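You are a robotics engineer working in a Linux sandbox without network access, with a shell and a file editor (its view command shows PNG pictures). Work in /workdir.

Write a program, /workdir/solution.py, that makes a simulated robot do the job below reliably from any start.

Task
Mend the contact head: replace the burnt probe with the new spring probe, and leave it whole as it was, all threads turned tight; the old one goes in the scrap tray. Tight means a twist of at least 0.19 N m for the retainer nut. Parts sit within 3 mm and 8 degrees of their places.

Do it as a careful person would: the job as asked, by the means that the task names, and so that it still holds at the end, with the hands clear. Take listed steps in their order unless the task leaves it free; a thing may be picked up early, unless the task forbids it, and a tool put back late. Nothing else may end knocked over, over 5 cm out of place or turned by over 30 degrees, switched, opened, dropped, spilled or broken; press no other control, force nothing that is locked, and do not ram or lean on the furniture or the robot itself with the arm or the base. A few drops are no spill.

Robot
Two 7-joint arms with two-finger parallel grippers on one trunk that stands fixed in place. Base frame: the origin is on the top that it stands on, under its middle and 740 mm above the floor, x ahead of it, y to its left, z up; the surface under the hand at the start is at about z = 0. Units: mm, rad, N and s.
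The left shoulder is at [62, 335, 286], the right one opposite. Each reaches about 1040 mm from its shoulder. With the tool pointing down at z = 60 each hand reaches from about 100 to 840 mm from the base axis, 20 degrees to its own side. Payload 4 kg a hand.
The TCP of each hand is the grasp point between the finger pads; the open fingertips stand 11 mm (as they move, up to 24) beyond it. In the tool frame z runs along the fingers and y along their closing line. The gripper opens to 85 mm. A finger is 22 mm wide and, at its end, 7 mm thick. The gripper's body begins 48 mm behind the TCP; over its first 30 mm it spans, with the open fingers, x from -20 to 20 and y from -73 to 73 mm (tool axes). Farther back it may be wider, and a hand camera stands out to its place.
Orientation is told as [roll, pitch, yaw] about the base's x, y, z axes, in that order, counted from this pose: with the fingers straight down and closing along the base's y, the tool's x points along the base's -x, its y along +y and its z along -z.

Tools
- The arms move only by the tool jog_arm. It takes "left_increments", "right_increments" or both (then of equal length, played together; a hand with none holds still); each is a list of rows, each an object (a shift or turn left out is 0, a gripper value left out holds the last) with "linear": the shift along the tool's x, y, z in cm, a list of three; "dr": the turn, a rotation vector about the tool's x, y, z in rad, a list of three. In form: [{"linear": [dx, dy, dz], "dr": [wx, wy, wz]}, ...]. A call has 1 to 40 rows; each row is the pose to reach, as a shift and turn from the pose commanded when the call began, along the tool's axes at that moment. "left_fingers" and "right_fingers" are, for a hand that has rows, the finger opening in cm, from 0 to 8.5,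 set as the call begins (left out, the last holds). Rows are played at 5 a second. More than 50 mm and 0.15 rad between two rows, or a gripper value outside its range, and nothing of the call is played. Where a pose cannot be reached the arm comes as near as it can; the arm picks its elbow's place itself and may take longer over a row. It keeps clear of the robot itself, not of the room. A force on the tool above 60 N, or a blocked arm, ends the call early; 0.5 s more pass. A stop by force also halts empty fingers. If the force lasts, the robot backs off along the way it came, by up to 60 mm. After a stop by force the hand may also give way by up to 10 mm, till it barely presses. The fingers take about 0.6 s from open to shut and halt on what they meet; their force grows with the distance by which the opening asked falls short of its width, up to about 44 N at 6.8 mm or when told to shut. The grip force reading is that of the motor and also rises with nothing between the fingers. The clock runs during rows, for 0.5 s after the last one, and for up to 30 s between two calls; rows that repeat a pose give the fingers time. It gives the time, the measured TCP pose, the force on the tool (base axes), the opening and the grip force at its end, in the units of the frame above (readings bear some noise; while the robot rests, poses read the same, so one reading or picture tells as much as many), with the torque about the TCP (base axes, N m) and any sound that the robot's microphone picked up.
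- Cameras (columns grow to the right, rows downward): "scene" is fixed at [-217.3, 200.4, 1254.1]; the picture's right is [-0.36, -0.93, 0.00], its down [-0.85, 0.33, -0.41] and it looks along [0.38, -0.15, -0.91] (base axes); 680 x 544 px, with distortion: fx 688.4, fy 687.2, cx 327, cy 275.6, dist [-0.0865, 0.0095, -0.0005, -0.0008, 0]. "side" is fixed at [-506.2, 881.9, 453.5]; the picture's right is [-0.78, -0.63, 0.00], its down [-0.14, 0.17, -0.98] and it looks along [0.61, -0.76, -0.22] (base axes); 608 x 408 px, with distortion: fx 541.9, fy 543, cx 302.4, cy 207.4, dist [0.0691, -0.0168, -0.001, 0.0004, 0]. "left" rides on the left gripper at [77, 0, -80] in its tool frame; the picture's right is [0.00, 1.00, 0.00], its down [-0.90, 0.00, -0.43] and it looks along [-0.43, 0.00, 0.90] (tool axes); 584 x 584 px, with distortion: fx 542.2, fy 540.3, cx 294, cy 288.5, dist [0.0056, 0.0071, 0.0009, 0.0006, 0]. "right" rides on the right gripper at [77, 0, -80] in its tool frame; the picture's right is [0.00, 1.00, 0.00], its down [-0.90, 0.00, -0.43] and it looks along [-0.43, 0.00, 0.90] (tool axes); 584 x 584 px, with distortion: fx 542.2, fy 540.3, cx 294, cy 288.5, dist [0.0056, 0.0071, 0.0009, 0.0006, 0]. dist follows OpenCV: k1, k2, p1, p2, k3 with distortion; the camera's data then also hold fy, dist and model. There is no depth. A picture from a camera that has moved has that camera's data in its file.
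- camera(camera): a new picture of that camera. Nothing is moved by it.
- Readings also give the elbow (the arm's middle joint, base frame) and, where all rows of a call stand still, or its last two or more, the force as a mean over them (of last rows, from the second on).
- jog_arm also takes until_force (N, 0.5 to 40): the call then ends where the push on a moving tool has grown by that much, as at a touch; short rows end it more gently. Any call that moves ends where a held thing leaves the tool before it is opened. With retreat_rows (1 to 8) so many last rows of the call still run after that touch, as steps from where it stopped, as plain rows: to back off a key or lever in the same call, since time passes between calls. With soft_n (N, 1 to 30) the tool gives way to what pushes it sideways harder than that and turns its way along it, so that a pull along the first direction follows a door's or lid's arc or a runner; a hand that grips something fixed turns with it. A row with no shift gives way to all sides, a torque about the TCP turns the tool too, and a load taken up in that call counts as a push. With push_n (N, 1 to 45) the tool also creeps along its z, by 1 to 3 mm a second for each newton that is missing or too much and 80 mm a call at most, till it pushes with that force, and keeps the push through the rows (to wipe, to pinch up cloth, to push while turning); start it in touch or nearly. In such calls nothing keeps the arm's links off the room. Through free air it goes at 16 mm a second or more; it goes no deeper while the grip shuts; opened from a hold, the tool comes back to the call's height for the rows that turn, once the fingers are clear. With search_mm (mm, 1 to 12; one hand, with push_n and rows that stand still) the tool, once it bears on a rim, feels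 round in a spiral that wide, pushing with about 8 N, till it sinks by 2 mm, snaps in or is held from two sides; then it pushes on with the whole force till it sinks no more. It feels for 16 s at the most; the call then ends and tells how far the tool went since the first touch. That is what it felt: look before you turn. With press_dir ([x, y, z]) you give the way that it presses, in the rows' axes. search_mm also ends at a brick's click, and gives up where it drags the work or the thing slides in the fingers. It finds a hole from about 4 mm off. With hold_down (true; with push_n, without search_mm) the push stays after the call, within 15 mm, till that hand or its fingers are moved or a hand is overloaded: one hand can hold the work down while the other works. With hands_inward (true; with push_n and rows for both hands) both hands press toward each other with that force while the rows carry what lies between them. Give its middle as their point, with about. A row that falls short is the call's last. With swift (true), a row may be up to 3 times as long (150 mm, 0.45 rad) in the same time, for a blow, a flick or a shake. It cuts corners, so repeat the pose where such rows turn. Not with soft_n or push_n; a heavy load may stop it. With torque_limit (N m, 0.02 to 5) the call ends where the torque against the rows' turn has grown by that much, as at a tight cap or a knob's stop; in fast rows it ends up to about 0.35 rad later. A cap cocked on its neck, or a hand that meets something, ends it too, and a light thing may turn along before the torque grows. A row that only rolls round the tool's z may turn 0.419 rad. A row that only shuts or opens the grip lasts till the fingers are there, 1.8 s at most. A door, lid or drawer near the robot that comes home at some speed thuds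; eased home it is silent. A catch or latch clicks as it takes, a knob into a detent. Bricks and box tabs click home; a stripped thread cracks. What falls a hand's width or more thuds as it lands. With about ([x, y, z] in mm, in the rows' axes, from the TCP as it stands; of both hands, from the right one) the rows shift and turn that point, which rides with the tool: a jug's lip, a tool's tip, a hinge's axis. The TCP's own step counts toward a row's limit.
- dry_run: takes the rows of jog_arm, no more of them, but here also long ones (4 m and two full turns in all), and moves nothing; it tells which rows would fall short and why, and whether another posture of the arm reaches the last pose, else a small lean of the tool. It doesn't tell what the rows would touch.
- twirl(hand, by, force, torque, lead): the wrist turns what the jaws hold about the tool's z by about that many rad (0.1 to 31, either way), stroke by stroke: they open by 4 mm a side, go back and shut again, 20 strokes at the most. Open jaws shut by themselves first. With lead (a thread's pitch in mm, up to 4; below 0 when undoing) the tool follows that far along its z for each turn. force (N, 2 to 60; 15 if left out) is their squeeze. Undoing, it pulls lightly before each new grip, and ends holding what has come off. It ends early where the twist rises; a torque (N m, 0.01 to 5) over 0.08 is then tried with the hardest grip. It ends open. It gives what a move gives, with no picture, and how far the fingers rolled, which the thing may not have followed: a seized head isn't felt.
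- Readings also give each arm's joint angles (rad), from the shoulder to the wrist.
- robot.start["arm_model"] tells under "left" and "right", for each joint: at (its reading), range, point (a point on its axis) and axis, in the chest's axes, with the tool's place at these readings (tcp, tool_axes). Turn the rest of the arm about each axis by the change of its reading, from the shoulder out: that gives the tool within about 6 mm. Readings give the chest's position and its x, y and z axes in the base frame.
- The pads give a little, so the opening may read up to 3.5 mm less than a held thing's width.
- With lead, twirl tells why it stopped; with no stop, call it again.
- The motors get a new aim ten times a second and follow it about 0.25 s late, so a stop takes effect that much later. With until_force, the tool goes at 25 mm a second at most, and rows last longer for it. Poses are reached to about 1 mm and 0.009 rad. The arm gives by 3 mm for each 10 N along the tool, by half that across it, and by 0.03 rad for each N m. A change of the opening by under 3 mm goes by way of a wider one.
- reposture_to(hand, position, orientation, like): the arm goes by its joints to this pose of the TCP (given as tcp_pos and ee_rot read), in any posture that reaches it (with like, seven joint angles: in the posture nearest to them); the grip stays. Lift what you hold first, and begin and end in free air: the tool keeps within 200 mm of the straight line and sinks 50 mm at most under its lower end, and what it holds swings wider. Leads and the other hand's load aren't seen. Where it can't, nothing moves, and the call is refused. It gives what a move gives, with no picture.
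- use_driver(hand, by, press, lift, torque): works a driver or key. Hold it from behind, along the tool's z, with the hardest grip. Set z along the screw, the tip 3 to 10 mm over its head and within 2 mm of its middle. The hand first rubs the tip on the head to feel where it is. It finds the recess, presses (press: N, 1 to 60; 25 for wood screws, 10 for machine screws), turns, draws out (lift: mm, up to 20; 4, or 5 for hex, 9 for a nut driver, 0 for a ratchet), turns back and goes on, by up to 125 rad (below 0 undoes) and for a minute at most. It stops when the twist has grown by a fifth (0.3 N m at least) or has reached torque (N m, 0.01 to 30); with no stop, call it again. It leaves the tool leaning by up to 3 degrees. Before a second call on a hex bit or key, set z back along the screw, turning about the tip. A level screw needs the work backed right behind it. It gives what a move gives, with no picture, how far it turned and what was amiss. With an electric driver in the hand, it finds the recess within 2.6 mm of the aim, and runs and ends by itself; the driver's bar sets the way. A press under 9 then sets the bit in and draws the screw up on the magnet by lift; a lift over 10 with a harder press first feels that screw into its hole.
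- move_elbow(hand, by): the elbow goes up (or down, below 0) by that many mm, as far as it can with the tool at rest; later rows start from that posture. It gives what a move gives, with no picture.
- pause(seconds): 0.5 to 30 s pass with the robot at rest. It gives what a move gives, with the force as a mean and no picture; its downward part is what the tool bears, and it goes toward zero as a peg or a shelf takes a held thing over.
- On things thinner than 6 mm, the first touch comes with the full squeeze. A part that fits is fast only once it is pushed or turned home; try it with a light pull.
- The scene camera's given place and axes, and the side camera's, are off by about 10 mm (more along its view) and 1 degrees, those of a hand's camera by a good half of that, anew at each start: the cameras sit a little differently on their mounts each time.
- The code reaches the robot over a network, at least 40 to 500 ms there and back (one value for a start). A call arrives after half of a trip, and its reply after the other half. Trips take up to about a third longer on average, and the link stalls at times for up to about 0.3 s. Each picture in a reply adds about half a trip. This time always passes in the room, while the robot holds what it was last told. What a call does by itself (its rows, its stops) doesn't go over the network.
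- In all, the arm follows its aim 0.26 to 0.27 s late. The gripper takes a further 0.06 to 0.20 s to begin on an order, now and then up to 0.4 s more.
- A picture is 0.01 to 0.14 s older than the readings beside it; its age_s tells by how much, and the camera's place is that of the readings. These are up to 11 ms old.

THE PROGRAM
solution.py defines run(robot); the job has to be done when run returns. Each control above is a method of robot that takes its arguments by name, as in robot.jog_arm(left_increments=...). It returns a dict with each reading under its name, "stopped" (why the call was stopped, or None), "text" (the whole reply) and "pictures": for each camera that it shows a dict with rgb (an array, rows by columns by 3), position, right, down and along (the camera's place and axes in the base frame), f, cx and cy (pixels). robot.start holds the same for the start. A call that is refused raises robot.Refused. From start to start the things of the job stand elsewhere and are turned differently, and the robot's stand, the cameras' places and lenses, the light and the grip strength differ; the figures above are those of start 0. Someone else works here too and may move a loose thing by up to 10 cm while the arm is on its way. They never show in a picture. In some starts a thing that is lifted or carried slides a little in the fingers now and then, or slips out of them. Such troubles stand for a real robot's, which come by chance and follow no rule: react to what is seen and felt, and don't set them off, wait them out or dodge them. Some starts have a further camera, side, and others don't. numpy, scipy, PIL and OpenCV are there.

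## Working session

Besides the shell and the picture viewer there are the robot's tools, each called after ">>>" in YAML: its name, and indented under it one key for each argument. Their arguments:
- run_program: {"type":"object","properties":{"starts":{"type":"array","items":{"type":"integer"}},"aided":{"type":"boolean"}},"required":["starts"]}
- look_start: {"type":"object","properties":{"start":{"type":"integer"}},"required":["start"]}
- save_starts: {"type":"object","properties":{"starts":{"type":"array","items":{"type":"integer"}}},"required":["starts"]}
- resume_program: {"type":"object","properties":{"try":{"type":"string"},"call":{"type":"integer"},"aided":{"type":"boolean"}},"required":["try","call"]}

Start 0 reads:
time: 0.0
left_tcp_pos: [338.5, 164.2, 364.6]
left_ee_rot: [0.0, 0.0, 0.0]
left_force: [0.4, -0.1, 0.4]
left_moment: [0.02, 0.02, 0.0]
left_width: 85.1
left_grasp_force: 0.0
left_joint angles: [0.288, 0.035, -0.255, 1.639, 0.009, 1.468, 2.599]
left_elbow: [73.4, 331.9, 706.3]
right_tcp_pos: [443.2, -122.8, 278.4]
right_ee_rot: [0.0, 0.0, 0.0]
right_force: [0.3, -0.5, 0.3]
right_moment: [-0.01, -0.05, 0.04]
right_width: 85.2
right_grasp_force: 0.1
right_joint angles: [0.063, 0.4, -0.627, 1.534, 0.241, 1.286, 2.423]
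right_elbow: [220.0, -327.5, 675.7]
chest position: [-0.1, -0.1, 285.7]
chest axes: [[1.0, 0.0, 0.0], [0.0, 1.0, 0.0], [0.0, 0.0, 1.0]]
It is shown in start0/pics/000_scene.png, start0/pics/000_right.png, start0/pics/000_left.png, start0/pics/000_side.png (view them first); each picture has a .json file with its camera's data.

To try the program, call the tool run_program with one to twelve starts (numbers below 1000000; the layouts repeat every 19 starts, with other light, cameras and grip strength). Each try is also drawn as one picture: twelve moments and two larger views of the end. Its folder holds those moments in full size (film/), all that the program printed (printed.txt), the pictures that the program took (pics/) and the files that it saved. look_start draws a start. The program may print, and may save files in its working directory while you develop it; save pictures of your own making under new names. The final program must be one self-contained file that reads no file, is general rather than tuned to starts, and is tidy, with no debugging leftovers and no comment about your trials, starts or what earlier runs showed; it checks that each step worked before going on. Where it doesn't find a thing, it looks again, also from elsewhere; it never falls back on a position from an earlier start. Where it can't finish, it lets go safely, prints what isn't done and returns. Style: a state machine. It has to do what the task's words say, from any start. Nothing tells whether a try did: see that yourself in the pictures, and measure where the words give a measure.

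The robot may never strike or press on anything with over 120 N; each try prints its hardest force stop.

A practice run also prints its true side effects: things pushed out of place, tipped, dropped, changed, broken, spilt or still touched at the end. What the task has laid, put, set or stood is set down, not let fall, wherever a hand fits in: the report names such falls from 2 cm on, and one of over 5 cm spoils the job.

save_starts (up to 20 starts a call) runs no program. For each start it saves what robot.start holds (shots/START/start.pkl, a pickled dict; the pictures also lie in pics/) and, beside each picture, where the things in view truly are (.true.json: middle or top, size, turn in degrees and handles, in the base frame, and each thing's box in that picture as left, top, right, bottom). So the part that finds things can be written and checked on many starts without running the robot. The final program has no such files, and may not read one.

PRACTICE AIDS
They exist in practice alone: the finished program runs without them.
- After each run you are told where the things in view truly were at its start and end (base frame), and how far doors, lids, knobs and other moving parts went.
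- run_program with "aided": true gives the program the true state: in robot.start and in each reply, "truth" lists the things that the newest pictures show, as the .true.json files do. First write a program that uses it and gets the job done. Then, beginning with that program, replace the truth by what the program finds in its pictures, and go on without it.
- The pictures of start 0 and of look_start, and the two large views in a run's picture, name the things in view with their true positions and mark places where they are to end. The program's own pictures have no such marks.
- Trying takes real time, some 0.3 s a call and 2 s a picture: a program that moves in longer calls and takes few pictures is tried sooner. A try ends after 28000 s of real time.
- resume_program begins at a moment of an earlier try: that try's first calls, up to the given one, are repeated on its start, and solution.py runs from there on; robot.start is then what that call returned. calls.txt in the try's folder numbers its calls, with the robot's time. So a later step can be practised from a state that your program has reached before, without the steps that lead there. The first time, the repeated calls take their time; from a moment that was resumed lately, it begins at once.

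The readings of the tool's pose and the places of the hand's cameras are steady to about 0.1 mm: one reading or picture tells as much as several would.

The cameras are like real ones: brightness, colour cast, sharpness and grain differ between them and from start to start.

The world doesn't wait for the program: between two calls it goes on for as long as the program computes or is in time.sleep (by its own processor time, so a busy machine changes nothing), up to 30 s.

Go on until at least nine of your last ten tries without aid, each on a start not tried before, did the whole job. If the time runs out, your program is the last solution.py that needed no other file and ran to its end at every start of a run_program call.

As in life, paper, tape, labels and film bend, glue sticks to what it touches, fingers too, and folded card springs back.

```bash
cd /workdir; ls -laR . | head -50; nproc; free -g; python3 -c "import cv2, numpy, scipy; print(cv2.__version__, numpy.__version__, scipy.__version__)"; for f in start0/pics/*.json; do echo $f; cat $f; echo; done
```

```text
.:
total 16
drwxr-xr-x  4 agent agent 4096 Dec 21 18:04 .
drwxr-xr-x 22 root  root  4096 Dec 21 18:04 ..
drwxr-xr-x  2 agent agent 4096 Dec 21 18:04 pics
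drwxr-xr-x  3 agent agent 4096 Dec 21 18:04 start0

./pics:
total 8
drwxr-xr-x 2 agent agent 4096 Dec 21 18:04 .
drwxr-xr-x 4 agent agent 4096 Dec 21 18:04 ..

./start0:
total 12
drwxr-xr-x 3 agent agent 4096 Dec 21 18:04 .
drwxr-xr-x 4 agent agent 4096 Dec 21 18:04 ..
drwxr-xr-x 2 agent agent 4096 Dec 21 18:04 pics

./start0/pics:
total 1464
drwxr-xr-x 2 agent agent   4096 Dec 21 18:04 .
drwxr-xr-x 3 agent agent   4096 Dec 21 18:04 ..
-rw-r--r-- 1 agent agent    270 Jan  1  1970 000_left.json
-rw-r--r-- 1 agent agent 389411 Jan  1  1970 000_left.png
-rw-r--r-- 1 agent agent    271 Jan  1  1970 000_right.json
-rw-r--r-- 1 agent agent 329739 Jan  1  1970 000_right.png
-rw-r--r-- 1 agent agent    278 Jan  1  1970 000_scene.json
-rw-r--r-- 1 agent agent 457782 Jan  1  1970 000_scene.png
-rw-r--r-- 1 agent agent    273 Jan  1  1970 000_side.json
-rw-r--r-- 1 agent agent 287828 Jan  1  1970 000_side.png
2
               total        used        free      shared  buff/cache   available
Mem:               3           0           3           0           0           3
Swap:              0           0           0
4.12.0 2.3.5 1.16.1
start0/pics/000_left.json
{"position": [261.8, 162.9, 445.3], "right": [0.0014, 1.0, -0.0014], "down": [0.9027, -0.0007, 0.4302], "along": [0.4302, -0.0018, -0.9027], "f": 542.2, "cx": 294.0, "cy": 288.5, "fy": 540.3, "dist": [0.0056, 0.0071, 0.0009, 0.0006, 0], "model": "radial", "age_s": 0.02}
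start0/pics/000_right.json
{"position": [366.7, -121.4, 359.1], "right": [0.0011, 1.0, -0.0018], "down": [0.9027, -0.0002, 0.4304], "along": [0.4304, -0.002, -0.9027], "f": 542.2, "cx": 294.0, "cy": 288.5, "fy": 540.3, "dist": [0.0056, 0.0071, 0.0009, 0.0006, 0], "model": "radial", "age_s": 0.041}
start0/pics/000_scene.json
{"position": [-217.3, 200.4, 1254.1], "right": [-0.3619, -0.9322, 0.0], "down": [-0.8497, 0.3299, -0.4112], "along": [0.3833, -0.1488, -0.9115], "f": 688.4, "cx": 327.0, "cy": 275.6, "fy": 687.2, "dist": [-0.0865, 0.0095, -0.0005, -0.0008, 0], "model": "radial", "age_s": 0.028}
start0/pics/000_side.json
{"position": [-506.2, 881.9, 453.5], "right": [-0.7779, -0.6284, 0.0], "down": [-0.139, 0.1721, -0.9752], "along": [0.6128, -0.7586, -0.2212], "f": 541.9, "cx": 302.4, "cy": 207.4, "fy": 543.0, "dist": [0.0691, -0.0168, -0.001, 0.0004, 0], "model": "radial", "age_s": 0.02}
```

View /workdir/start0/pics/000_scene.png

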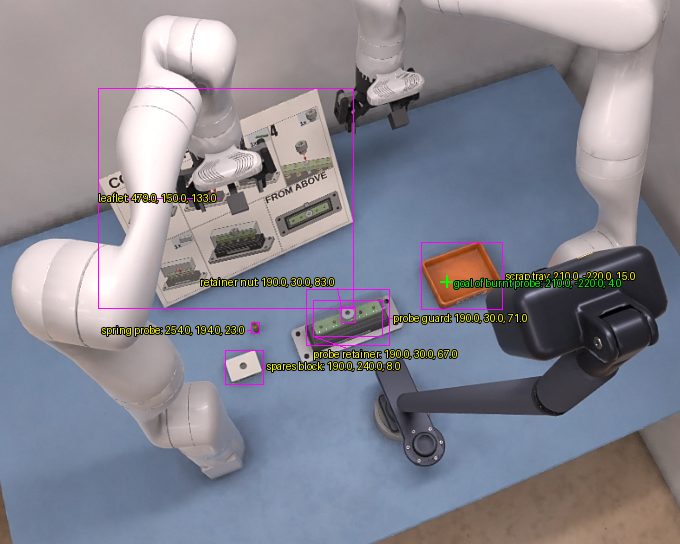

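View /workdir/start0/pics/000_right.png

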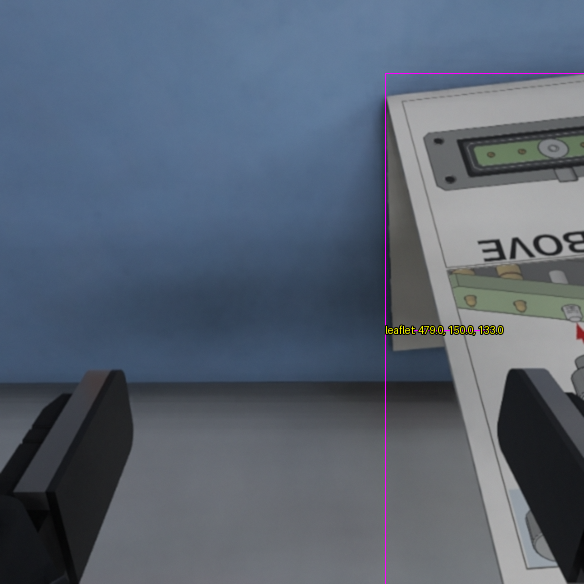

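View /workdir/start0/pics/000_left.png

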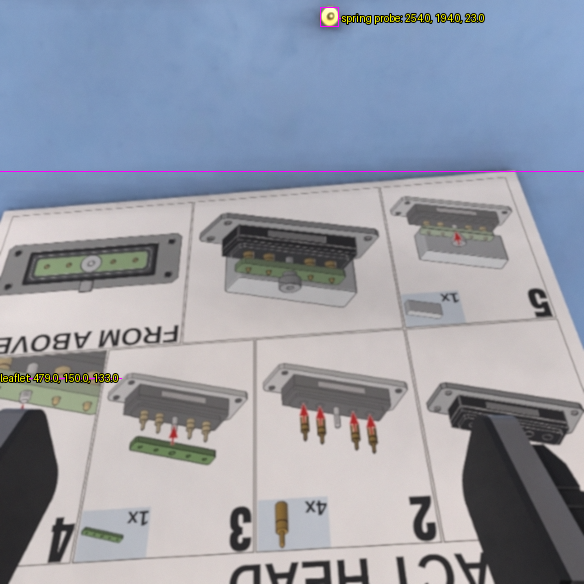

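View /workdir/start0/pics/000_side.png

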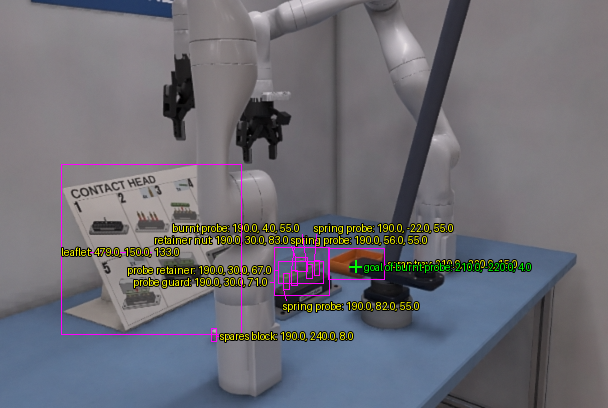

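>>> save_starts:
  starts: [0,1,2,3,4,5,6,7,8,9,10,11,12,13,14,15,16,17,18]

```text
shots/0: start.pkl, pics/000_scene.true.json, pics/000_right.true.json, pics/000_left.true.json, pics/000_side.true.json
shots/1: start.pkl, pics/000_scene.true.json, pics/000_right.true.json, pics/000_left.true.json, pics/000_side.true.json
shots/2: start.pkl, pics/000_scene.true.json, pics/000_right.true.json, pics/000_left.true.json, pics/000_side.true.json
shots/3: start.pkl, pics/000_scene.true.json, pics/000_right.true.json, pics/000_left.true.json, pics/000_side.true.json
shots/4: start.pkl, pics/000_scene.true.json, pics/000_right.true.json, pics/000_left.true.json, pics/000_side.true.json
shots/5: start.pkl, pics/000_scene.true.json, pics/000_right.true.json, pics/000_left.true.json, pics/000_side.true.json
shots/6: start.pkl, pics/000_scene.true.json, pics/000_right.true.json, pics/000_left.true.json, pics/000_side.true.json
shots/7: start.pkl, pics/000_scene.true.json, pics/000_right.true.json, pics/000_left.true.json, pics/000_side.true.json
shots/8: start.pkl, pics/000_scene.true.json, pics/000_right.true.json, pics/000_left.true.json, pics/000_side.true.json
shots/9: start.pkl, pics/000_scene.true.json, pics/000_right.true.json, pics/000_left.true.json, pics/000_side.true.json
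shots/10: start.pkl, pics/000_scene.true.json, pics/000_right.true.json, pics/000_left.true.json, pics/000_side.true.json
shots/11: start.pkl, pics/000_scene.true.json, pics/000_right.true.json, pics/000_left.true.json, pics/000_side.true.json
shots/12: start.pkl, pics/000_scene.true.json, pics/000_right.true.json, pics/000_left.true.json, pics/000_side.true.json
shots/13: start.pkl, pics/000_scene.true.json, pics/000_right.true.json, pics/000_left.true.json, pics/000_side.true.json
shots/14: start.pkl, pics/000_scene.true.json, pics/000_right.true.json, pics/000_left.true.json, pics/000_side.true.json
shots/15: start.pkl, pics/000_scene.true.json, pics/000_right.true.json, pics/000_left.true.json, pics/000_side.true.json
shots/16: start.pkl, pics/000_scene.true.json, pics/000_right.true.json, pics/000_left.true.json, pics/000_side.true.json
shots/17: start.pkl, pics/000_scene.true.json, pics/000_right.true.json, pics/000_left.true.json, pics/000_side.true.json
shots/18: start.pkl, pics/000_scene.true.json, pics/000_right.true.json, pics/000_left.true.json, pics/000_side.true.json
```

```bash
cd /workdir; ls shots/0 shots/0/pics; for f in shots/0/pics/*.true.json; do echo $f; cat $f; echo; done; python3 -c "
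import pickle
s=pickle.load(open('shots/0/start.pkl','rb'))
for k,v in s.items():
    if k=='pictures':
        for c,p in v.items(): print(c,{a:(b if a!='rgb' else b.shape) for a,b in p.items()})
    else: print(k,':',v)
"
```

```text
shots/0:
pics
start.pkl

shots/0/pics:
000_left.json
000_left.png
000_left.true.json
000_right.json
000_right.png
000_right.true.json
000_scene.json
000_scene.png
000_scene.true.json
000_side.json
000_side.png
000_side.true.json
shots/0/pics/000_left.true.json
{"time_s": 0.0, "things": [{"name": "spring probe", "centre": [190.0, 82.0, 55.0], "size": [12.0, 12.0, 46.0], "yaw": -90.0, "tilt": 0, "foot_top_z": [32.0, 78.0]}, {"name": "spring probe", "centre": [190.0, 56.0, 55.0], "size": [12.0, 12.0, 46.0], "yaw": -90.0, "tilt": 0, "foot_top_z": [32.0, 78.0]}, {"name": "spring probe", "centre": [254.0, 194.0, 23.0], "size": [12.0, 12.0, 46.0], "yaw": 139.0, "tilt": 0, "foot_top_z": [0.0, 46.0], "box": [320, 7, 338, 26]}, {"name": "spring probe", "centre": [190.0, -22.0, 55.0], "size": [12.0, 12.0, 46.0], "yaw": -90.0, "tilt": 0, "foot_top_z": [32.0, 78.0]}, {"name": "probe retainer", "centre": [190.0, 30.0, 67.0], "size": [130.0, 24.0, 10.0], "yaw": -90.0, "tilt": 0, "foot_top_z": [62.0, 72.0]}, {"name": "retainer nut", "centre": [190.0, 30.0, 83.0], "size": [25.0, 25.0, 23.0], "yaw": -90.0, "tilt": 0, "foot_top_z": [72.0, 95.0]}, {"name": "probe guard", "centre": [190.0, 30.0, 71.0], "size": [146.0, 40.0, 62.0], "yaw": -90.0, "tilt": 0, "foot_top_z": [40.0, 102.0]}, {"name": "burnt probe", "centre": [190.0, 4.0, 55.0], "size": [12.0, 12.0, 46.0], "yaw": -90.0, "tilt": 0, "foot_top_z": [32.0, 78.0]}, {"name": "scrap tray", "top": [210.0, -220.0, 4.0], "size": [114.0, 84.0], "yaw": -90.0}, {"name": "leaflet", "centre": [479.0, 150.0, 133.0],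 "size": [420.0, 193.0, 265.0], "yaw": -84.0, "tilt": 0, "foot_top_z": [0.0, 265.0], "box": [-6, 171, 595, 588]}, {"name": "scrap tray", "centre": [210.0, -220.0, 15.0], "size": [130.0, 100.0, 30.0], "yaw": -90.0, "tilt": 0, "foot_top_z": [0.0, 30.0]}, {"name": "spares block", "centre": [190.0, 240.0, 8.0], "size": [60.0, 44.0, 16.0], "yaw": -90.0, "tilt": 0, "foot_top_z": [0.0, 16.0]}]}
shots/0/pics/000_right.true.json
{"time_s": 0.0, "things": [{"name": "spring probe", "centre": [190.0, 82.0, 55.0], "size": [12.0, 12.0, 46.0], "yaw": -90.0, "tilt": 0, "foot_top_z": [32.0, 78.0]}, {"name": "spring probe", "centre": [190.0, 56.0, 55.0], "size": [12.0, 12.0, 46.0], "yaw": -90.0, "tilt": 0, "foot_top_z": [32.0, 78.0]}, {"name": "spring probe", "centre": [254.0, 194.0, 23.0], "size": [12.0, 12.0, 46.0], "yaw": 139.0, "tilt": 0, "foot_top_z": [0.0, 46.0]}, {"name": "spring probe", "centre": [190.0, -22.0, 55.0], "size": [12.0, 12.0, 46.0], "yaw": -90.0, "tilt": 0, "foot_top_z": [32.0, 78.0]}, {"name": "probe retainer", "centre": [190.0, 30.0, 67.0], "size": [130.0, 24.0, 10.0], "yaw": -90.0, "tilt": 0, "foot_top_z": [62.0, 72.0]}, {"name": "retainer nut", "centre": [190.0, 30.0, 83.0], "size": [25.0, 25.0, 23.0], "yaw": -90.0, "tilt": 0, "foot_top_z": [72.0, 95.0]}, {"name": "probe guard", "centre": [190.0, 30.0, 71.0], "size": [146.0, 40.0, 62.0], "yaw": -90.0, "tilt": 0, "foot_top_z": [40.0, 102.0]}, {"name": "burnt probe", "centre": [190.0, 4.0, 55.0], "size": [12.0, 12.0, 46.0], "yaw": -90.0, "tilt": 0, "foot_top_z": [32.0, 78.0]}, {"name": "scrap tray", "top": [210.0, -220.0, 4.0], "size": [114.0, 84.0], "yaw": -90.0}, {"name": "leaflet", "centre": [479.0, 150.0, 133.0], "size": [420.0, 193.0, 265.0], "yaw": -84.0, "tilt": 0, "foot_top_z": [0.0, 265.0], "box": [385, 73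, 595, 588]}, {"name": "scrap tray", "centre": [210.0, -220.0, 15.0], "size": [130.0, 100.0, 30.0], "yaw": -90.0, "tilt": 0, "foot_top_z": [0.0, 30.0]}, {"name": "spares block", "centre": [190.0, 240.0, 8.0], "size": [60.0, 44.0, 16.0], "yaw": -90.0, "tilt": 0, "foot_top_z": [0.0, 16.0]}]}
shots/0/pics/000_scene.true.json
{"time_s": 0.0, "things": [{"name": "spring probe", "centre": [190.0, 82.0, 55.0], "size": [12.0, 12.0, 46.0], "yaw": -90.0, "tilt": 0, "foot_top_z": [32.0, 78.0]}, {"name": "spring probe", "centre": [190.0, 56.0, 55.0], "size": [12.0, 12.0, 46.0], "yaw": -90.0, "tilt": 0, "foot_top_z": [32.0, 78.0]}, {"name": "spring probe", "centre": [254.0, 194.0, 23.0], "size": [12.0, 12.0, 46.0], "yaw": 139.0, "tilt": 0, "foot_top_z": [0.0, 46.0], "box": [251, 322, 259, 333]}, {"name": "spring probe", "centre": [190.0, -22.0, 55.0], "size": [12.0, 12.0, 46.0], "yaw": -90.0, "tilt": 0, "foot_top_z": [32.0, 78.0]}, {"name": "probe retainer", "centre": [190.0, 30.0, 67.0], "size": [130.0, 24.0, 10.0], "yaw": -90.0, "tilt": 0, "foot_top_z": [62.0, 72.0], "box": [313, 300, 382, 336]}, {"name": "retainer nut", "centre": [190.0, 30.0, 83.0], "size": [25.0, 25.0, 23.0], "yaw": -90.0, "tilt": 0, "foot_top_z": [72.0, 95.0], "box": [341, 307, 355, 322]}, {"name": "probe guard", "centre": [190.0, 30.0, 71.0], "size": [146.0, 40.0, 62.0], "yaw": -90.0, "tilt": 0, "foot_top_z": [40.0, 102.0], "box": [306, 289, 389, 345]}, {"name": "burnt probe", "centre": [190.0, 4.0, 55.0], "size": [12.0, 12.0, 46.0], "yaw": -90.0, "tilt": 0, "foot_top_z": [32.0, 78.0]}, {"name": "scrap tray", "top": [210.0, -220.0, 4.0], "size": [114.0, 84.0], "yaw": -90.0}, {"name": "leaflet", "centre": [479.0, 150.0, 133.0], "size": [420.0, 193.0, 265.0], "yaw": -84.0, "tilt": 0, "foot_top_z": [0.0, 265.0],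 "box": [98, 88, 353, 308]}, {"name": "scrap tray", "centre": [210.0, -220.0, 15.0], "size": [130.0, 100.0, 30.0], "yaw": -90.0, "tilt": 0, "foot_top_z": [0.0, 30.0], "box": [421, 242, 502, 309]}, {"name": "spares block", "centre": [190.0, 240.0, 8.0], "size": [60.0, 44.0, 16.0], "yaw": -90.0, "tilt": 0, "foot_top_z": [0.0, 16.0], "box": [225, 350, 263, 384]}]}
shots/0/pics/000_side.true.json
{"time_s": 0.0, "things": [{"name": "spring probe", "centre": [190.0, 82.0, 55.0], "size": [12.0, 12.0, 46.0], "yaw": -90.0, "tilt": 0, "foot_top_z": [32.0, 78.0], "box": [283, 273, 289, 289]}, {"name": "spring probe", "centre": [190.0, 56.0, 55.0], "size": [12.0, 12.0, 46.0], "yaw": -90.0, "tilt": 0, "foot_top_z": [32.0, 78.0], "box": [291, 270, 297, 285]}, {"name": "spring probe", "centre": [254.0, 194.0, 23.0], "size": [12.0, 12.0, 46.0], "yaw": 139.0, "tilt": 0, "foot_top_z": [0.0, 46.0]}, {"name": "spring probe", "centre": [190.0, -22.0, 55.0], "size": [12.0, 12.0, 46.0], "yaw": -90.0, "tilt": 0, "foot_top_z": [32.0, 78.0], "box": [314, 260, 319, 275]}, {"name": "probe retainer", "centre": [190.0, 30.0, 67.0], "size": [130.0, 24.0, 10.0], "yaw": -90.0, "tilt": 0, "foot_top_z": [62.0, 72.0], "box": [278, 261, 323, 283]}, {"name": "retainer nut", "centre": [190.0, 30.0, 83.0], "size": [25.0, 25.0, 23.0], "yaw": -90.0, "tilt": 0, "foot_top_z": [72.0, 95.0], "box": [295, 257, 307, 271]}, {"name": "probe guard", "centre": [190.0, 30.0, 71.0], "size": [146.0, 40.0, 62.0], "yaw": -90.0, "tilt": 0, "foot_top_z": [40.0, 102.0], "box": [274, 247, 329, 295]}, {"name": "burnt probe", "centre": [190.0, 4.0, 55.0], "size": [12.0, 12.0, 46.0], "yaw": -90.0, "tilt": 0, "foot_top_z": [32.0, 78.0], "box": [306, 264, 312, 278]}, {"name": "scrap tray", "top": [210.0, -220.0, 4.0], "size": [114.0,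 84.0], "yaw": -90.0}, {"name": "leaflet", "centre": [479.0, 150.0, 133.0], "size": [420.0, 193.0, 265.0], "yaw": -84.0, "tilt": 0, "foot_top_z": [0.0, 265.0], "box": [61, 164, 241, 334]}, {"name": "scrap tray", "centre": [210.0, -220.0, 15.0], "size": [130.0, 100.0, 30.0], "yaw": -90.0, "tilt": 0, "foot_top_z": [0.0, 30.0], "box": [328, 248, 384, 279]}, {"name": "spares block", "centre": [190.0, 240.0, 8.0], "size": [60.0, 44.0, 16.0], "yaw": -90.0, "tilt": 0, "foot_top_z": [0.0, 16.0], "box": [211, 328, 216, 341]}]}
stopped : None
text : time: 0.0
left_tcp_pos: [338.5, 164.2, 364.6]
left_ee_rot: [0.0, 0.0, 0.0]
left_force: [0.4, -0.1, 0.4]
left_moment: [0.02, 0.02, 0.0]
left_width: 85.1
left_grasp_force: 0.0
left_joint angles: [0.288, 0.035, -0.255, 1.639, 0.009, 1.468, 2.599]
left_elbow: [73.4, 331.9, 706.3]
right_tcp_pos: [443.2, -122.8, 278.4]
right_ee_rot: [0.0, 0.0, 0.0]
right_force: [0.3, -0.5, 0.3]
right_moment: [-0.01, -0.05, 0.04]
right_width: 85.2
right_grasp_force: 0.1
right_joint angles: [0.063, 0.4, -0.627, 1.534, 0.241, 1.286, 2.423]
right_elbow: [220.0, -327.5, 675.7]
chest position: [-0.1, -0.1, 285.7]
chest axes: [[1.0, 0.0, 0.0], [0.0, 1.0, 0.0], [0.0, 0.0, 1.0]]
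time : 0.0
left_tcp_pos : [338.5, 164.2, 364.6]
left_ee_rot : [0.0, 0.0, 0.0]
left_force : [0.4, -0.1, 0.4]
left_moment : [0.02, 0.02, 0.0]
left_width : 85.1
left_grasp_force : 0.0
left_joint angles : [0.288, 0.035, -0.255, 1.639, 0.009, 1.468, 2.599]
left_elbow : [73.4, 331.9, 706.3]
right_tcp_pos : [443.2, -122.8, 278.4]
right_ee_rot : [0.0, 0.0, 0.0]
right_force : [0.3, -0.5, 0.3]
right_moment : [-0.01, -0.05, 0.04]
right_width : 85.2
right_grasp_force : 0.1
right_joint angles : [0.063, 0.4, -0.627, 1.534, 0.241, 1.286, 2.423]
right_elbow : [220.0, -327.5, 675.7]
chest position : [-0.1, -0.1, 285.7]
chest axes : [[1.0, 0.0, 0.0], [0.0, 1.0, 0.0], [0.0, 0.0, 1.0]]
scene {'position': array([-217.3,  200.4, 1254.1]), 'right': array([-0.3619, -0.9322,  0.    ]), 'down': array([-0.8497,  0.3299, -0.4112]), 'along': array([ 0.3833, -0.1488, -0.9115]), 'f': 688.4, 'cx': 327.0, 'cy': 275.6, 'fy': 687.2, 'dist': array([-0.0865,  0.0095, -0.0005, -0.0008,  0.    ]), 'model': 'radial', 'age_s': 0.028, 'rgb': (544, 680, 3)}
right {'position': array([ 366.7, -121.4,  359.1]), 'right': array([ 0.0011,  1.    , -0.0018]), 'down': array([ 9.027e-01, -2.000e-04,  4.304e-01]), 'along': array([ 0.4304, -0.002 , -0.9027]), 'f': 542.2, 'cx': 294.0, 'cy': 288.5, 'fy': 540.3, 'dist': array([0.0056, 0.0071, 0.0009, 0.0006, 0.    ]), 'model': 'radial', 'age_s': 0.041, 'rgb': (584, 584, 3)}
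left {'position': array([261.8, 162.9, 445.3]), 'right': array([ 0.0014,  1.    , -0.0014]), 'down': array([ 9.027e-01, -7.000e-04,  4.302e-01]), 'along': array([ 0.4302, -0.0018, -0.9027]), 'f': 542.2, 'cx': 294.0, 'cy': 288.5, 'fy': 540.3, 'dist': array([0.0056, 0.0071, 0.0009, 0.0006, 0.    ]), 'model': 'radial', 'age_s': 0.02, 'rgb': (584, 584, 3)}
side {'position': array([-506.2,  881.9,  453.5]), 'right': array([-0.7779, -0.6284,  0.    ]), 'down': array([-0.139 ,  0.1721, -0.9752]), 'along': array([ 0.6128, -0.7586, -0.2212]), 'f': 541.9, 'cx': 302.4, 'cy': 207.4, 'fy': 543.0, 'dist': array([ 0.0691, -0.0168, -0.001 ,  0.0004,  0.    ]), 'model': 'radial', 'age_s': 0.02, 'rgb': (408, 608, 3)}
arm_model : {'left': {'at': [0.28746, 0.03508, -0.25482, 1.63921, 0.0089, 1.46835, 2.59845], 'range': [[-3.05433, 3.05433], [-2.19911, 2.19911], [-3.05433, 3.05433], [0.03491, 2.53073], [-3.05433, 3.05433], [-2.04204, 2.04204], [-3.05433, 3.05433]], 'point': [[60.0, 330.0, -128.3], [61.5, 335.2, 0.0], [70.4, 339.2, 210.3], [74.2, 331.6, 420.6], [248.4, 219.0, 399.3], [338.6, 164.4, 388.5], [338.5, 164.3, 221.0]], 'axis': [[0.0, 0.0, -1.0], [0.2836, 0.959, 0.0], [0.0337, -0.01, 0.9994], [0.5159, 0.8566, -0.0089], [0.8517, -0.514, -0.1023], [0.5167, 0.8562, 0.0], [0.0, 0.0, -1.0]], 'slides': [False, False, False, False, False, False, False], 'tcp': [338.5, 164.3, 79.0], 'tool_axes': [[-1.0, -0.0001, 0.0], [-0.0001, 1.0, 0.0], [0.0, 0.0, -1.0]]}, 'right': {'at': [0.06231, 0.39898, -0.62657, 1.53484, 0.24016, 1.28543, 2.42217], 'range': [[-3.05433, 3.05433], [-2.19911, 2.19911], [-3.05433, 3.05433], [0.03491, 2.53073], [-3.05433, 3.05433], [-2.04204, 2.04204], [-3.05433, 3.05433]], 'point': [[60.0, -330.0, -128.3], [60.3, -335.4, 0.0], [142.3, -336.6, 193.9], [220.1, -326.6, 389.2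], [366.8, -189.9, 332.0], [443.2, -122.8, 302.2], [443.1, -122.7, 134.7]], 'axis': [[0.0, 0.0, 1.0], [-0.0623, 0.9981, 0.0], [-0.3878, -0.0242, -0.9214], [-0.5898, 0.7748, 0.2278], [-0.7218, -0.6322, 0.2814], [-0.659, 0.7522, -0.0004], [-0.0003, 0.0003, 1.0]], 'slides': [False, False, False, False, False, False, False], 'tcp': [443.2, -122.7, -7.3], 'tool_axes': [[-1.0, 0.0, -0.0003], [0.0, 1.0, -0.0003], [0.0003, -0.0003, -1.0]]}}
```

```bash
cd /workdir; python3 -c "
import pickle,json
for i in range(19):
    s=pickle.load(open(f'shots/{i}/start.pkl','rb'))
    t=json.load(open(f'shots/{i}/pics/000_scene.true.json'))
    print('==',i, s['left_tcp_pos'], s['left_ee_rot'], s['right_tcp_pos'], s['right_ee_rot'], s['chest position'], list(s['pictures']), s['pictures']['scene']['position'], s['pictures']['scene']['rgb'].shape,s['pictures']['left']['rgb'].shape, s['pictures']['left']['f'])
    for th in t['things']:
        if 'centre' in th: print('   ',th['name'],th['centre'],th['size'],th['yaw'],th['tilt'], 'V' if 'box' in th else '')
"
python3 -c "
import cv2,numpy as np,pickle
ims=[]
for i in range(19):
    s=pickle.load(open(f'/workdir/shots/{i}/start.pkl','rb'))
    im=s['pictures']['scene']['rgb'][:,:,::-1].copy()
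    im=cv2.resize(im,(680,544)); cv2.putText(im,str(i),(10,30),0,1,(0,0,255),2); ims.append(im)
ims.append(ims[0]*0)
import os; os.makedirs('/workdir/v',exist_ok=True)
for k in range(0,18,6):
    cv2.imwrite(f'/workdir/v/scenes{k//6}.png',np.vstack([np.hstack(ims[k:k+3]),np.hstack(ims[k+3:k+6])]))
"
```

```text
== 0 [338.5, 164.2, 364.6] [0.0, 0.0, 0.0] [443.2, -122.8, 278.4] [0.0, 0.0, 0.0] [-0.1, -0.1, 285.7] ['scene', 'right', 'left', 'side'] [-217.3  200.4 1254.1] (544, 680, 3) (584, 584, 3) 542.2
    spring probe [190.0, 82.0, 55.0] [12.0, 12.0, 46.0] -90.0 0 
    spring probe [190.0, 56.0, 55.0] [12.0, 12.0, 46.0] -90.0 0 
    spring probe [254.0, 194.0, 23.0] [12.0, 12.0, 46.0] 139.0 0 V
    spring probe [190.0, -22.0, 55.0] [12.0, 12.0, 46.0] -90.0 0 
    probe retainer [190.0, 30.0, 67.0] [130.0, 24.0, 10.0] -90.0 0 V
    retainer nut [190.0, 30.0, 83.0] [25.0, 25.0, 23.0] -90.0 0 V
    probe guard [190.0, 30.0, 71.0] [146.0, 40.0, 62.0] -90.0 0 V
    burnt probe [190.0, 4.0, 55.0] [12.0, 12.0, 46.0] -90.0 0 
    leaflet [479.0, 150.0, 133.0] [420.0, 193.0, 265.0] -84.0 0 V
    scrap tray [210.0, -220.0, 15.0] [130.0, 100.0, 30.0] -90.0 0 V
    spares block [190.0, 240.0, 8.0] [60.0, 44.0, 16.0] -90.0 0 V
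== 1 [396.2, 448.1, 361.8] [0.0, 0.0, 0.0] [376.1, 9.1, 302.9] [0.0, 0.0, 0.0] [0.0, -0.1, 285.8] ['scene', 'right', 'left', 'side'] [-239.  -406.1 1167.1] (544, 680, 3) (584, 584, 3) 542.2
    spring probe [290.0, 182.0, 55.0] [12.0, 12.0, 46.0] -90.0 0 
    spring probe [290.0, 156.0, 55.0] [12.0, 12.0, 46.0] -90.0 0 
    spring probe [219.0, 190.0, 23.0] [12.0, 12.0, 46.0] -150.0 0 V
    spring probe [290.0, 78.0, 55.0] [12.0, 12.0, 46.0] -90.0 0 
    probe retainer [290.0, 130.0, 67.0] [130.0, 24.0, 10.0] -90.0 0 V
    retainer nut [290.0, 130.0, 83.0] [25.0, 25.0, 23.0] -90.0 0 V
    probe guard [290.0, 130.0, 71.0] [146.0, 40.0, 62.0] -90.0 0 V
    burnt probe [290.0, 104.0, 55.0] [12.0, 12.0, 46.0] -90.0 0 
    leaflet [503.0, 122.0, 133.0] [420.0, 193.0, 265.0] -84.0 0 V
    scrap tray [310.0, -120.0, 15.0] [130.0, 100.0, 30.0] -90.0 0 V
    spares block [290.0, 340.0, 8.0] [60.0, 44.0, 16.0] -90.0 0 V
== 2 [443.8, 120.1, 293.4] [0.0, 0.0, 0.0] [490.3, -234.6, 283.0] [0.0, -0.002, 0.0] [0.0, -0.2, 285.9] ['scene', 'right', 'left', 'side'] [366.1 -24.5 974.2] (544, 680, 3) (584, 584, 3) 542.2
    spring probe [240.0, 32.0, 55.0] [12.0, 12.0, 46.0] -90.0 0 
    spring probe [240.0, 6.0, 55.0] [12.0, 12.0, 46.0] -90.0 0 
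    spring probe [195.0, 231.0, 23.0] [12.0, 12.0, 46.0] 65.0 0 V
    spring probe [240.0, -72.0, 55.0] [12.0, 12.0, 46.0] -90.0 0 
    probe retainer [240.0, -20.0, 67.0] [130.0, 24.0, 10.0] -90.0 0 V
    retainer nut [240.0, -20.0, 83.0] [25.0, 25.0, 23.0] -90.0 0 V
    probe guard [240.0, -20.0, 71.0] [146.0, 40.0, 62.0] -90.0 0 V
    burnt probe [240.0, -46.0, 55.0] [12.0, 12.0, 46.0] -90.0 0 
    leaflet [468.0, -86.0, 133.0] [420.0, 193.0, 265.0] -77.0 0 V
    spares block [240.0, 190.0, 8.0] [60.0, 44.0, 16.0] -90.0 0 V
    scrap tray [260.0, -270.0, 15.0] [130.0, 100.0, 30.0] -90.0 0 V
== 3 [355.5, 122.8, 370.8] [0.0, 0.0, 0.0] [425.6, -174.5, 344.5] [0.0, 0.0, -0.001] [-0.0, 0.0, 285.8] ['scene', 'right', 'left', 'side'] [1177.1 -597.5  522.9] (544, 680, 3) (584, 584, 3) 542.2
    spring probe [518.0, -10.0, 55.0] [12.0, 12.0, 46.0] 0.0 0 V
    spring probe [544.0, -10.0, 55.0] [12.0, 12.0, 46.0] 0.0 0 V
    spring probe [512.0, -69.0, 23.0] [12.0, 12.0, 46.0] -168.0 0 V
    spring probe [622.0, -10.0, 55.0] [12.0, 12.0, 46.0] 0.0 0 V
    probe retainer [570.0, -10.0, 67.0] [130.0, 24.0, 10.0] 0.0 0 V
    retainer nut [570.0, -10.0, 83.0] [25.0, 25.0, 23.0] 0.0 0 V
    probe guard [570.0, -10.0, 71.0] [146.0, 40.0, 62.0] 0.0 0 V
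    burnt probe [596.0, -10.0, 55.0] [12.0, 12.0, 46.0] 0.0 0 V
    leaflet [537.0, 199.0, 133.0] [420.0, 193.0, 265.0] 1.0 0 V
    spares block [360.0, -10.0, 8.0] [60.0, 44.0, 16.0] 0.0 0 V
== 4 [416.0, 195.8, 325.7] [0.0, 0.0, 0.0] [348.9, -140.2, 386.7] [0.0, 0.0, 0.0] [-0.0, 0.0, 285.8] ['scene', 'right', 'left', 'side'] [ 689.7 -232.5  948.6] (544, 680, 3) (584, 584, 3) 542.2
    spring probe [518.0, -10.0, 55.0] [12.0, 12.0, 46.0] 0.0 0 
    spring probe [544.0, -10.0, 55.0] [12.0, 12.0, 46.0] 0.0 0 
    spring probe [442.0, -46.0, 23.0] [12.0, 12.0, 46.0] -100.0 0 V
    spring probe [622.0, -10.0, 55.0] [12.0, 12.0, 46.0] 0.0 0 
    probe retainer [570.0, -10.0, 67.0] [130.0, 24.0, 10.0] 0.0 0 V
    retainer nut [570.0, -10.0, 83.0] [25.0, 25.0, 23.0] 0.0 0 V
    probe guard [570.0, -10.0, 71.0] [146.0, 40.0, 62.0] 0.0 0 V
    burnt probe [596.0, -10.0, 55.0] [12.0, 12.0, 46.0] 0.0 0 
    leaflet [683.0, 231.0, 133.0] [420.0, 193.0, 265.0] 6.0 0 V
    spares block [360.0, -10.0, 8.0] [60.0, 44.0, 16.0] 0.0 0 V
== 5 [543.2, -14.8, 281.1] [0.0, 0.0, 0.0] [387.7, -492.9, 380.8] [0.0, 0.0, 0.0] [0.1, -0.1, 285.7] ['scene', 'right', 'left', 'side'] [ 401.7 -172.1  959.2] (544, 680, 3) (584, 584, 3) 542.2
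    spring probe [253.0, -197.0, 55.0] [12.0, 12.0, 46.0] -45.0 0 
    spring probe [272.0, -215.0, 55.0] [12.0, 12.0, 46.0] -45.0 0 
    spring probe [351.0, -198.0, 23.0] [12.0, 12.0, 46.0] -26.0 0 V
    spring probe [327.0, -270.0, 55.0] [12.0, 12.0, 46.0] -45.0 0 
    probe retainer [290.0, -233.0, 67.0] [130.0, 24.0, 10.0] -45.0 0 V
    retainer nut [290.0, -233.0, 83.0] [25.0, 25.0, 23.0] -45.0 0 V
    probe guard [290.0, -233.0, 71.0] [146.0, 40.0, 62.0] -45.0 0 V
    burnt probe [308.0, -252.0, 55.0] [12.0, 12.0, 46.0] -45.0 0 
    leaflet [504.0, -53.0, 133.0] [420.0, 193.0, 265.0] -41.0 0 V
    scrap tray [481.0, -396.0, 15.0] [130.0, 100.0, 30.0] -45.0 0 V
== 6 [416.7, 194.1, 336.8] [0.0, 0.0, 0.0] [433.2, -153.9, 309.7] [0.0, 0.0, -0.002] [-0.0, -0.1, 286.0] ['scene', 'right', 'left', 'side'] [ 713.9 -404.  1226.8] (544, 680, 3) (584, 584, 3) 542.2
    spring probe [418.0, -10.0, 55.0] [12.0, 12.0, 46.0] 0.0 0 
    spring probe [444.0, -10.0, 55.0] [12.0, 12.0, 46.0] 0.0 0 
    spring probe [499.0, 47.0, 23.0] [12.0, 12.0, 46.0] 144.0 0 V
    spring probe [522.0, -10.0, 55.0] [12.0, 12.0, 46.0] 0.0 0 
    probe retainer [470.0, -10.0, 67.0] [130.0, 24.0, 10.0] 0.0 0 V
    retainer nut [470.0, -10.0, 83.0] [25.0, 25.0, 23.0] 0.0 0 V
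    probe guard [470.0, -10.0, 71.0] [146.0, 40.0, 62.0] 0.0 0 V
    burnt probe [496.0, -10.0, 55.0] [12.0, 12.0, 46.0] 0.0 0 
    leaflet [596.0, 232.0, 133.0] [420.0, 193.0, 265.0] 17.0 0 V
    spares block [260.0, -10.0, 8.0] [60.0, 44.0, 16.0] 0.0 0 
    scrap tray [720.0, 10.0, 15.0] [130.0, 100.0, 30.0] 0.0 0 V
== 7 [536.2, 362.7, 311.4] [0.0, 0.0, 0.0] [429.9, -163.5, 361.2] [0.0, 0.0, 0.0] [0.0, 0.0, 285.8] ['scene', 'right', 'left', 'side'] [-232.6 -439.4 1168.3] (544, 680, 3) (584, 584, 3) 542.2
    spring probe [240.0, 132.0, 55.0] [12.0, 12.0, 46.0] -90.0 0 
    spring probe [240.0, 106.0, 55.0] [12.0, 12.0, 46.0] -90.0 0 
    spring probe [310.0, 0.0, 23.0] [12.0, 12.0, 46.0] -88.0 0 V
    probe retainer [240.0, 80.0, 67.0] [130.0, 24.0, 10.0] -90.0 0 V
    retainer nut [240.0, 80.0, 83.0] [25.0, 25.0, 23.0] -90.0 0 V
    probe guard [240.0, 80.0, 71.0] [146.0, 40.0, 62.0] -90.0 0 V
    leaflet [561.0, 195.0, 133.0] [420.0, 193.0, 265.0] -89.0 0 V
    scrap tray [260.0, -170.0, 15.0] [130.0, 100.0, 30.0] -90.0 0 V
    spares block [240.0, 290.0, 8.0] [60.0, 44.0, 16.0] -90.0 0 V
== 8 [453.2, 414.6, 358.5] [0.0, 0.0, 0.0] [447.2, -107.4, 285.7] [0.0, 0.0, 0.0] [-0.0, 0.1, 285.9] ['scene', 'right', 'left', 'side'] [-428.7  524.5  777.7] (544, 680, 3) (584, 584, 3) 542.2
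    spring probe [240.0, 132.0, 55.0] [12.0, 12.0, 46.0] -90.0 0 V
    spring probe [240.0, 106.0, 55.0] [12.0, 12.0, 46.0] -90.0 0 V
    spring probe [59.0, 159.0, 23.0] [12.0, 12.0, 46.0] -160.0 0 V
    spring probe [240.0, 28.0, 55.0] [12.0, 12.0, 46.0] -90.0 0 V
    probe retainer [240.0, 80.0, 67.0] [130.0, 24.0, 10.0] -90.0 0 V
    retainer nut [240.0, 80.0, 83.0] [25.0, 25.0, 23.0] -90.0 0 V
    probe guard [240.0, 80.0, 71.0] [146.0, 40.0, 62.0] -90.0 0 V
    burnt probe [240.0, 54.0, 55.0] [12.0, 12.0, 46.0] -90.0 0 
    leaflet [511.0, -33.0, 133.0] [420.0, 193.0, 265.0] -79.0 0 V
    scrap tray [260.0, -170.0, 15.0] [130.0, 100.0, 30.0] -90.0 0 V
    spares block [240.0, 290.0, 8.0] [60.0, 44.0, 16.0] -90.0 0 V
== 9 [413.4, 201.1, 363.4] [0.0, 0.0, 0.0] [427.5, -169.8, 283.5] [0.0, 0.0, -0.002] [0.1, 0.0, 285.9] ['scene', 'right', 'left', 'side'] [ 453.3   61.7 1014.6] (544, 680, 3) (584, 584, 3) 542.2
    spring probe [418.0, -10.0, 55.0] [12.0, 12.0, 46.0] 0.0 0 
    spring probe [444.0, -10.0, 55.0] [12.0, 12.0, 46.0] 0.0 0 
    spring probe [219.0, -92.0, 23.0] [12.0, 12.0, 46.0] 57.0 0 V
    spring probe [522.0, -10.0, 55.0] [12.0, 12.0, 46.0] 0.0 0 
    probe retainer [470.0, -10.0, 67.0] [130.0, 24.0, 10.0] 0.0 0 V
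    retainer nut [470.0, -10.0, 83.0] [25.0, 25.0, 23.0] 0.0 0 V
    probe guard [470.0, -10.0, 71.0] [146.0, 40.0, 62.0] 0.0 0 V
    burnt probe [496.0, -10.0, 55.0] [12.0, 12.0, 46.0] 0.0 0 
    leaflet [445.0, 209.0, 133.0] [420.0, 193.0, 265.0] -1.0 0 V
    spares block [260.0, -10.0, 8.0] [60.0, 44.0, 16.0] 0.0 0 V
    scrap tray [720.0, 10.0, 15.0] [130.0, 100.0, 30.0] 0.0 0 V
== 10 [349.1, 140.8, 384.8] [0.0, 0.0, 0.0] [440.2, -133.6, 340.3] [0.002, -0.002, 0.0] [-0.1, 0.0, 285.8] ['scene', 'right', 'left', 'side'] [ -9.9 130.5 983.1] (544, 680, 3) (584, 584, 3) 542.2
    spring probe [290.0, 82.0, 55.0] [12.0, 12.0, 46.0] -90.0 0 
    spring probe [290.0, 56.0, 55.0] [12.0, 12.0, 46.0] -90.0 0 
    spring probe [230.0, 187.0, 23.0] [12.0, 12.0, 46.0] -124.0 0 V
    spring probe [290.0, -22.0, 55.0] [12.0, 12.0, 46.0] -90.0 0 
    probe retainer [290.0, 30.0, 67.0] [130.0, 24.0, 10.0] -90.0 0 V
    retainer nut [290.0, 30.0, 83.0] [25.0, 25.0, 23.0] -90.0 0 V
    probe guard [290.0, 30.0, 71.0] [146.0, 40.0, 62.0] -90.0 0 V
    burnt probe [290.0, 4.0, 55.0] [12.0, 12.0, 46.0] -90.0 0 
    scrap tray [310.0, -220.0, 15.0] [130.0, 100.0, 30.0] -90.0 0 V
    leaflet [597.0, 101.0, 133.0] [420.0, 193.0, 265.0] -92.0 0 V
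    spares block [290.0, 240.0, 8.0] [60.0, 44.0, 16.0] -90.0 0 V
== 11 [418.0, 191.4, 313.0] [0.0, 0.0, 0.0] [390.1, -243.8, 386.8] [0.002, -0.002, 0.0] [0.1, -0.1, 285.8] ['scene', 'right', 'left', 'side'] [-170.  -394.2  883.5] (544, 680, 3) (584, 584, 3) 542.2
    spring probe [240.0, 32.0, 55.0] [12.0, 12.0, 46.0] -90.0 0 
    spring probe [240.0, 6.0, 55.0] [12.0, 12.0, 46.0] -90.0 0 
    spring probe [131.0, 234.0, 23.0] [12.0, 12.0, 46.0] -112.0 0 V
    spring probe [240.0, -72.0, 55.0] [12.0, 12.0, 46.0] -90.0 0 
    probe retainer [240.0, -20.0, 67.0] [130.0, 24.0, 10.0] -90.0 0 V
    retainer nut [240.0, -20.0, 83.0] [25.0, 25.0, 23.0] -90.0 0 V
    probe guard [240.0, -20.0, 71.0] [146.0, 40.0, 62.0] -90.0 0 V
    burnt probe [240.0, -46.0, 55.0] [12.0, 12.0, 46.0] -90.0 0 
    leaflet [488.0, -105.0, 133.0] [420.0, 193.0, 265.0] -104.0 0 V
    spares block [240.0, 190.0, 8.0] [60.0, 44.0, 16.0] -90.0 0 V
    scrap tray [260.0, -270.0, 15.0] [130.0, 100.0, 30.0] -90.0 0 V
== 12 [464.2, 282.6, 287.5] [0.0, 0.0, 0.0] [444.2, -119.2, 322.1] [0.0, 0.0, 0.0] [0.0, -0.1, 285.6] ['scene', 'right', 'left', 'side'] [ 21.9 128.2 987.2] (544, 680, 3) (584, 584, 3) 542.2
    spring probe [290.0, 82.0, 55.0] [12.0, 12.0, 46.0] -90.0 0 
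    spring probe [290.0, 56.0, 55.0] [12.0, 12.0, 46.0] -90.0 0 
    spring probe [213.0, 268.0, 23.0] [12.0, 12.0, 46.0] 100.0 0 V
    spring probe [290.0, -22.0, 55.0] [12.0, 12.0, 46.0] -90.0 0 
    probe retainer [290.0, 30.0, 67.0] [130.0, 24.0, 10.0] -90.0 0 V
    retainer nut [290.0, 30.0, 83.0] [25.0, 25.0, 23.0] -90.0 0 V
    probe guard [290.0, 30.0, 71.0] [146.0, 40.0, 62.0] -90.0 0 V
    burnt probe [290.0, 4.0, 55.0] [12.0, 12.0, 46.0] -90.0 0 
    leaflet [511.0, -79.0, 133.0] [420.0, 193.0, 265.0] -98.0 0 V
    spares block [290.0, 240.0, 8.0] [60.0, 44.0, 16.0] -90.0 0 V
    scrap tray [310.0, -220.0, 15.0] [130.0, 100.0, 30.0] -90.0 0 V
== 13 [385.6, 251.0, 382.9] [0.0, -0.002, 0.0] [433.6, -152.9, 343.3] [0.0, 0.0, 0.0] [0.1, -0.1, 285.6] ['scene', 'right', 'left', 'side'] [-49.3 141.2 960.8] (544, 680, 3) (584, 584, 3) 542.2
    spring probe [190.0, 82.0, 55.0] [12.0, 12.0, 46.0] -90.0 0 
    spring probe [190.0, 56.0, 55.0] [12.0, 12.0, 46.0] -90.0 0 
    spring probe [286.0, 175.0, 23.0] [12.0, 12.0, 46.0] -156.0 0 V
    spring probe [190.0, -22.0, 55.0] [12.0, 12.0, 46.0] -90.0 0 
    probe retainer [190.0, 30.0, 67.0] [130.0, 24.0, 10.0] -90.0 0 V
    retainer nut [190.0, 30.0, 83.0] [25.0, 25.0, 23.0] -90.0 0 V
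    probe guard [190.0, 30.0, 71.0] [146.0, 40.0, 62.0] -90.0 0 V
    burnt probe [190.0, 4.0, 55.0] [12.0, 12.0, 46.0] -90.0 0 
    leaflet [479.0, -21.0, 133.0] [420.0, 193.0, 265.0] -89.0 0 V
    scrap tray [210.0, -220.0, 15.0] [130.0, 100.0, 30.0] -90.0 0 V
    spares block [190.0, 240.0, 8.0] [60.0, 44.0, 16.0] -90.0 0 V
== 14 [459.0, 414.1, 356.9] [0.0, -0.002, 0.0] [454.0, -71.5, 378.1] [0.0, 0.0, 0.0] [-0.1, -0.0, 285.7] ['scene', 'right', 'left', 'side'] [  56.2   48.3 1030.2] (544, 680, 3) (584, 584, 3) 542.2
    spring probe [290.0, 182.0, 55.0] [12.0, 12.0, 46.0] -90.0 0 
    spring probe [197.0, 127.0, 23.0] [12.0, 12.0, 46.0] -30.0 0 V
    probe retainer [290.0, 130.0, 67.0] [130.0, 24.0, 10.0] -90.0 0 V
    retainer nut [290.0, 130.0, 83.0] [25.0, 25.0, 23.0] -90.0 0 V
    probe guard [290.0, 130.0, 71.0] [146.0, 40.0, 62.0] -90.0 0 V
    leaflet [538.0, 230.0, 133.0] [420.0, 193.0, 265.0] -76.0 0 V
    spares block [290.0, 340.0, 8.0] [60.0, 44.0, 16.0] -90.0 0 V
    scrap tray [310.0, -120.0, 15.0] [130.0, 100.0, 30.0] -90.0 0 V
== 15 [364.0, 95.1, 374.9] [0.0, 0.0, 0.0] [472.8, -267.9, 308.3] [0.0, 0.0, -0.002] [-0.0, 0.0, 285.8] ['scene', 'right', 'left', 'side'] [ 598.8 -155.8 1012.7] (544, 680, 3) (584, 584, 3) 542.2
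    spring probe [418.0, -10.0, 55.0] [12.0, 12.0, 46.0] 0.0 0 
    spring probe [444.0, -10.0, 55.0] [12.0, 12.0, 46.0] 0.0 0 
    spring probe [388.0, -148.0, 23.0] [12.0, 12.0, 46.0] -3.0 0 V
    spring probe [522.0, -10.0, 55.0] [12.0, 12.0, 46.0] 0.0 0 
    probe retainer [470.0, -10.0, 67.0] [130.0, 24.0, 10.0] 0.0 0 V
    retainer nut [470.0, -10.0, 83.0] [25.0, 25.0, 23.0] 0.0 0 V
    probe guard [470.0, -10.0, 71.0] [146.0, 40.0, 62.0] 0.0 0 V
    burnt probe [496.0, -10.0, 55.0] [12.0, 12.0, 46.0] 0.0 0 
    leaflet [401.0, 166.0, 133.0] [420.0, 193.0, 265.0] -4.0 0 V
    spares block [260.0, -10.0, 8.0] [60.0, 44.0, 16.0] 0.0 0 V
== 16 [406.0, 215.2, 314.9] [0.002, 0.002, 0.002] [453.0, -78.4, 321.1] [0.0, 0.0, 0.0] [-0.0, -0.1, 285.8] ['scene', 'right', 'left', 'side'] [149.2  73.7 935.3] (544, 680, 3) (584, 584, 3) 542.2
    spring probe [367.0, 124.0, 23.0] [12.0, 12.0, 46.0] 146.0 0 V
    probe retainer [240.0, 80.0, 67.0] [130.0, 24.0, 10.0] -90.0 0 V
    retainer nut [240.0, 80.0, 83.0] [25.0, 25.0, 23.0] -90.0 0 V
    probe guard [240.0, 80.0, 71.0] [146.0, 40.0, 62.0] -90.0 0 V
    leaflet [500.0, 2.0, 133.0] [420.0, 193.0, 265.0] -92.0 0 V
    spares block [240.0, 290.0, 8.0] [60.0, 44.0, 16.0] -90.0 0 V
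    scrap tray [260.0, -170.0, 15.0] [130.0, 100.0, 30.0] -90.0 0 V
== 17 [449.1, 306.2, 319.6] [0.0, -0.002, 0.0] [440.9, -130.9, 287.1] [0.0, 0.0, 0.0] [0.0, 0.0, 285.8] ['scene', 'right', 'left', 'side'] [-47.5 -36.6 951.6] (544, 680, 3) (584, 584, 3) 542.2
    spring probe [240.0, 132.0, 55.0] [12.0, 12.0, 46.0] -90.0 0 
    spring probe [240.0, 106.0, 55.0] [12.0, 12.0, 46.0] -90.0 0 
    spring probe [369.0, 85.0, 23.0] [12.0, 12.0, 46.0] 87.0 0 V
    probe retainer [240.0, 80.0, 67.0] [130.0, 24.0, 10.0] -90.0 0 V
    retainer nut [240.0, 80.0, 83.0] [25.0, 25.0, 23.0] -90.0 0 V
    probe guard [240.0, 80.0, 71.0] [146.0, 40.0, 62.0] -90.0 0 V
    leaflet [536.0, 68.0, 133.0] [420.0, 193.0, 265.0] -83.0 0 V
    scrap tray [260.0, -170.0, 15.0] [130.0, 100.0, 30.0] -90.0 0 V
    spares block [240.0, 290.0, 8.0] [60.0, 44.0, 16.0] -90.0 0 V
== 18 [435.6, 147.4, 308.4] [0.0, 0.0, 0.0] [481.2, -252.8, 304.6] [0.0, -0.002, -0.002] [0.0, 0.1, 285.8] ['scene', 'right', 'left', 'side'] [ 658.7 -282.   935.7] (544, 680, 3) (584, 584, 3) 542.2
    spring probe [418.0, -10.0, 55.0] [12.0, 12.0, 46.0] 0.0 0 
    spring probe [444.0, -10.0, 55.0] [12.0, 12.0, 46.0] 0.0 0 
    spring probe [410.0, -120.0, 23.0] [12.0, 12.0, 46.0] 116.0 0 V
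    spring probe [522.0, -10.0, 55.0] [12.0, 12.0, 46.0] 0.0 0 
    probe retainer [470.0, -10.0, 67.0] [130.0, 24.0, 10.0] 0.0 0 V
    retainer nut [470.0, -10.0, 83.0] [25.0, 25.0, 23.0] 0.0 0 V
    probe guard [470.0, -10.0, 71.0] [146.0, 40.0, 62.0] 0.0 0 V
    burnt probe [496.0, -10.0, 55.0] [12.0, 12.0, 46.0] 0.0 0 
    leaflet [474.0, 211.0, 133.0] [420.0, 193.0, 265.0] 11.0 0 V
    spares block [260.0, -10.0, 8.0] [60.0, 44.0, 16.0] 0.0 0 V
    scrap tray [720.0, 10.0, 15.0] [130.0, 100.0, 30.0] 0.0 0 V
```

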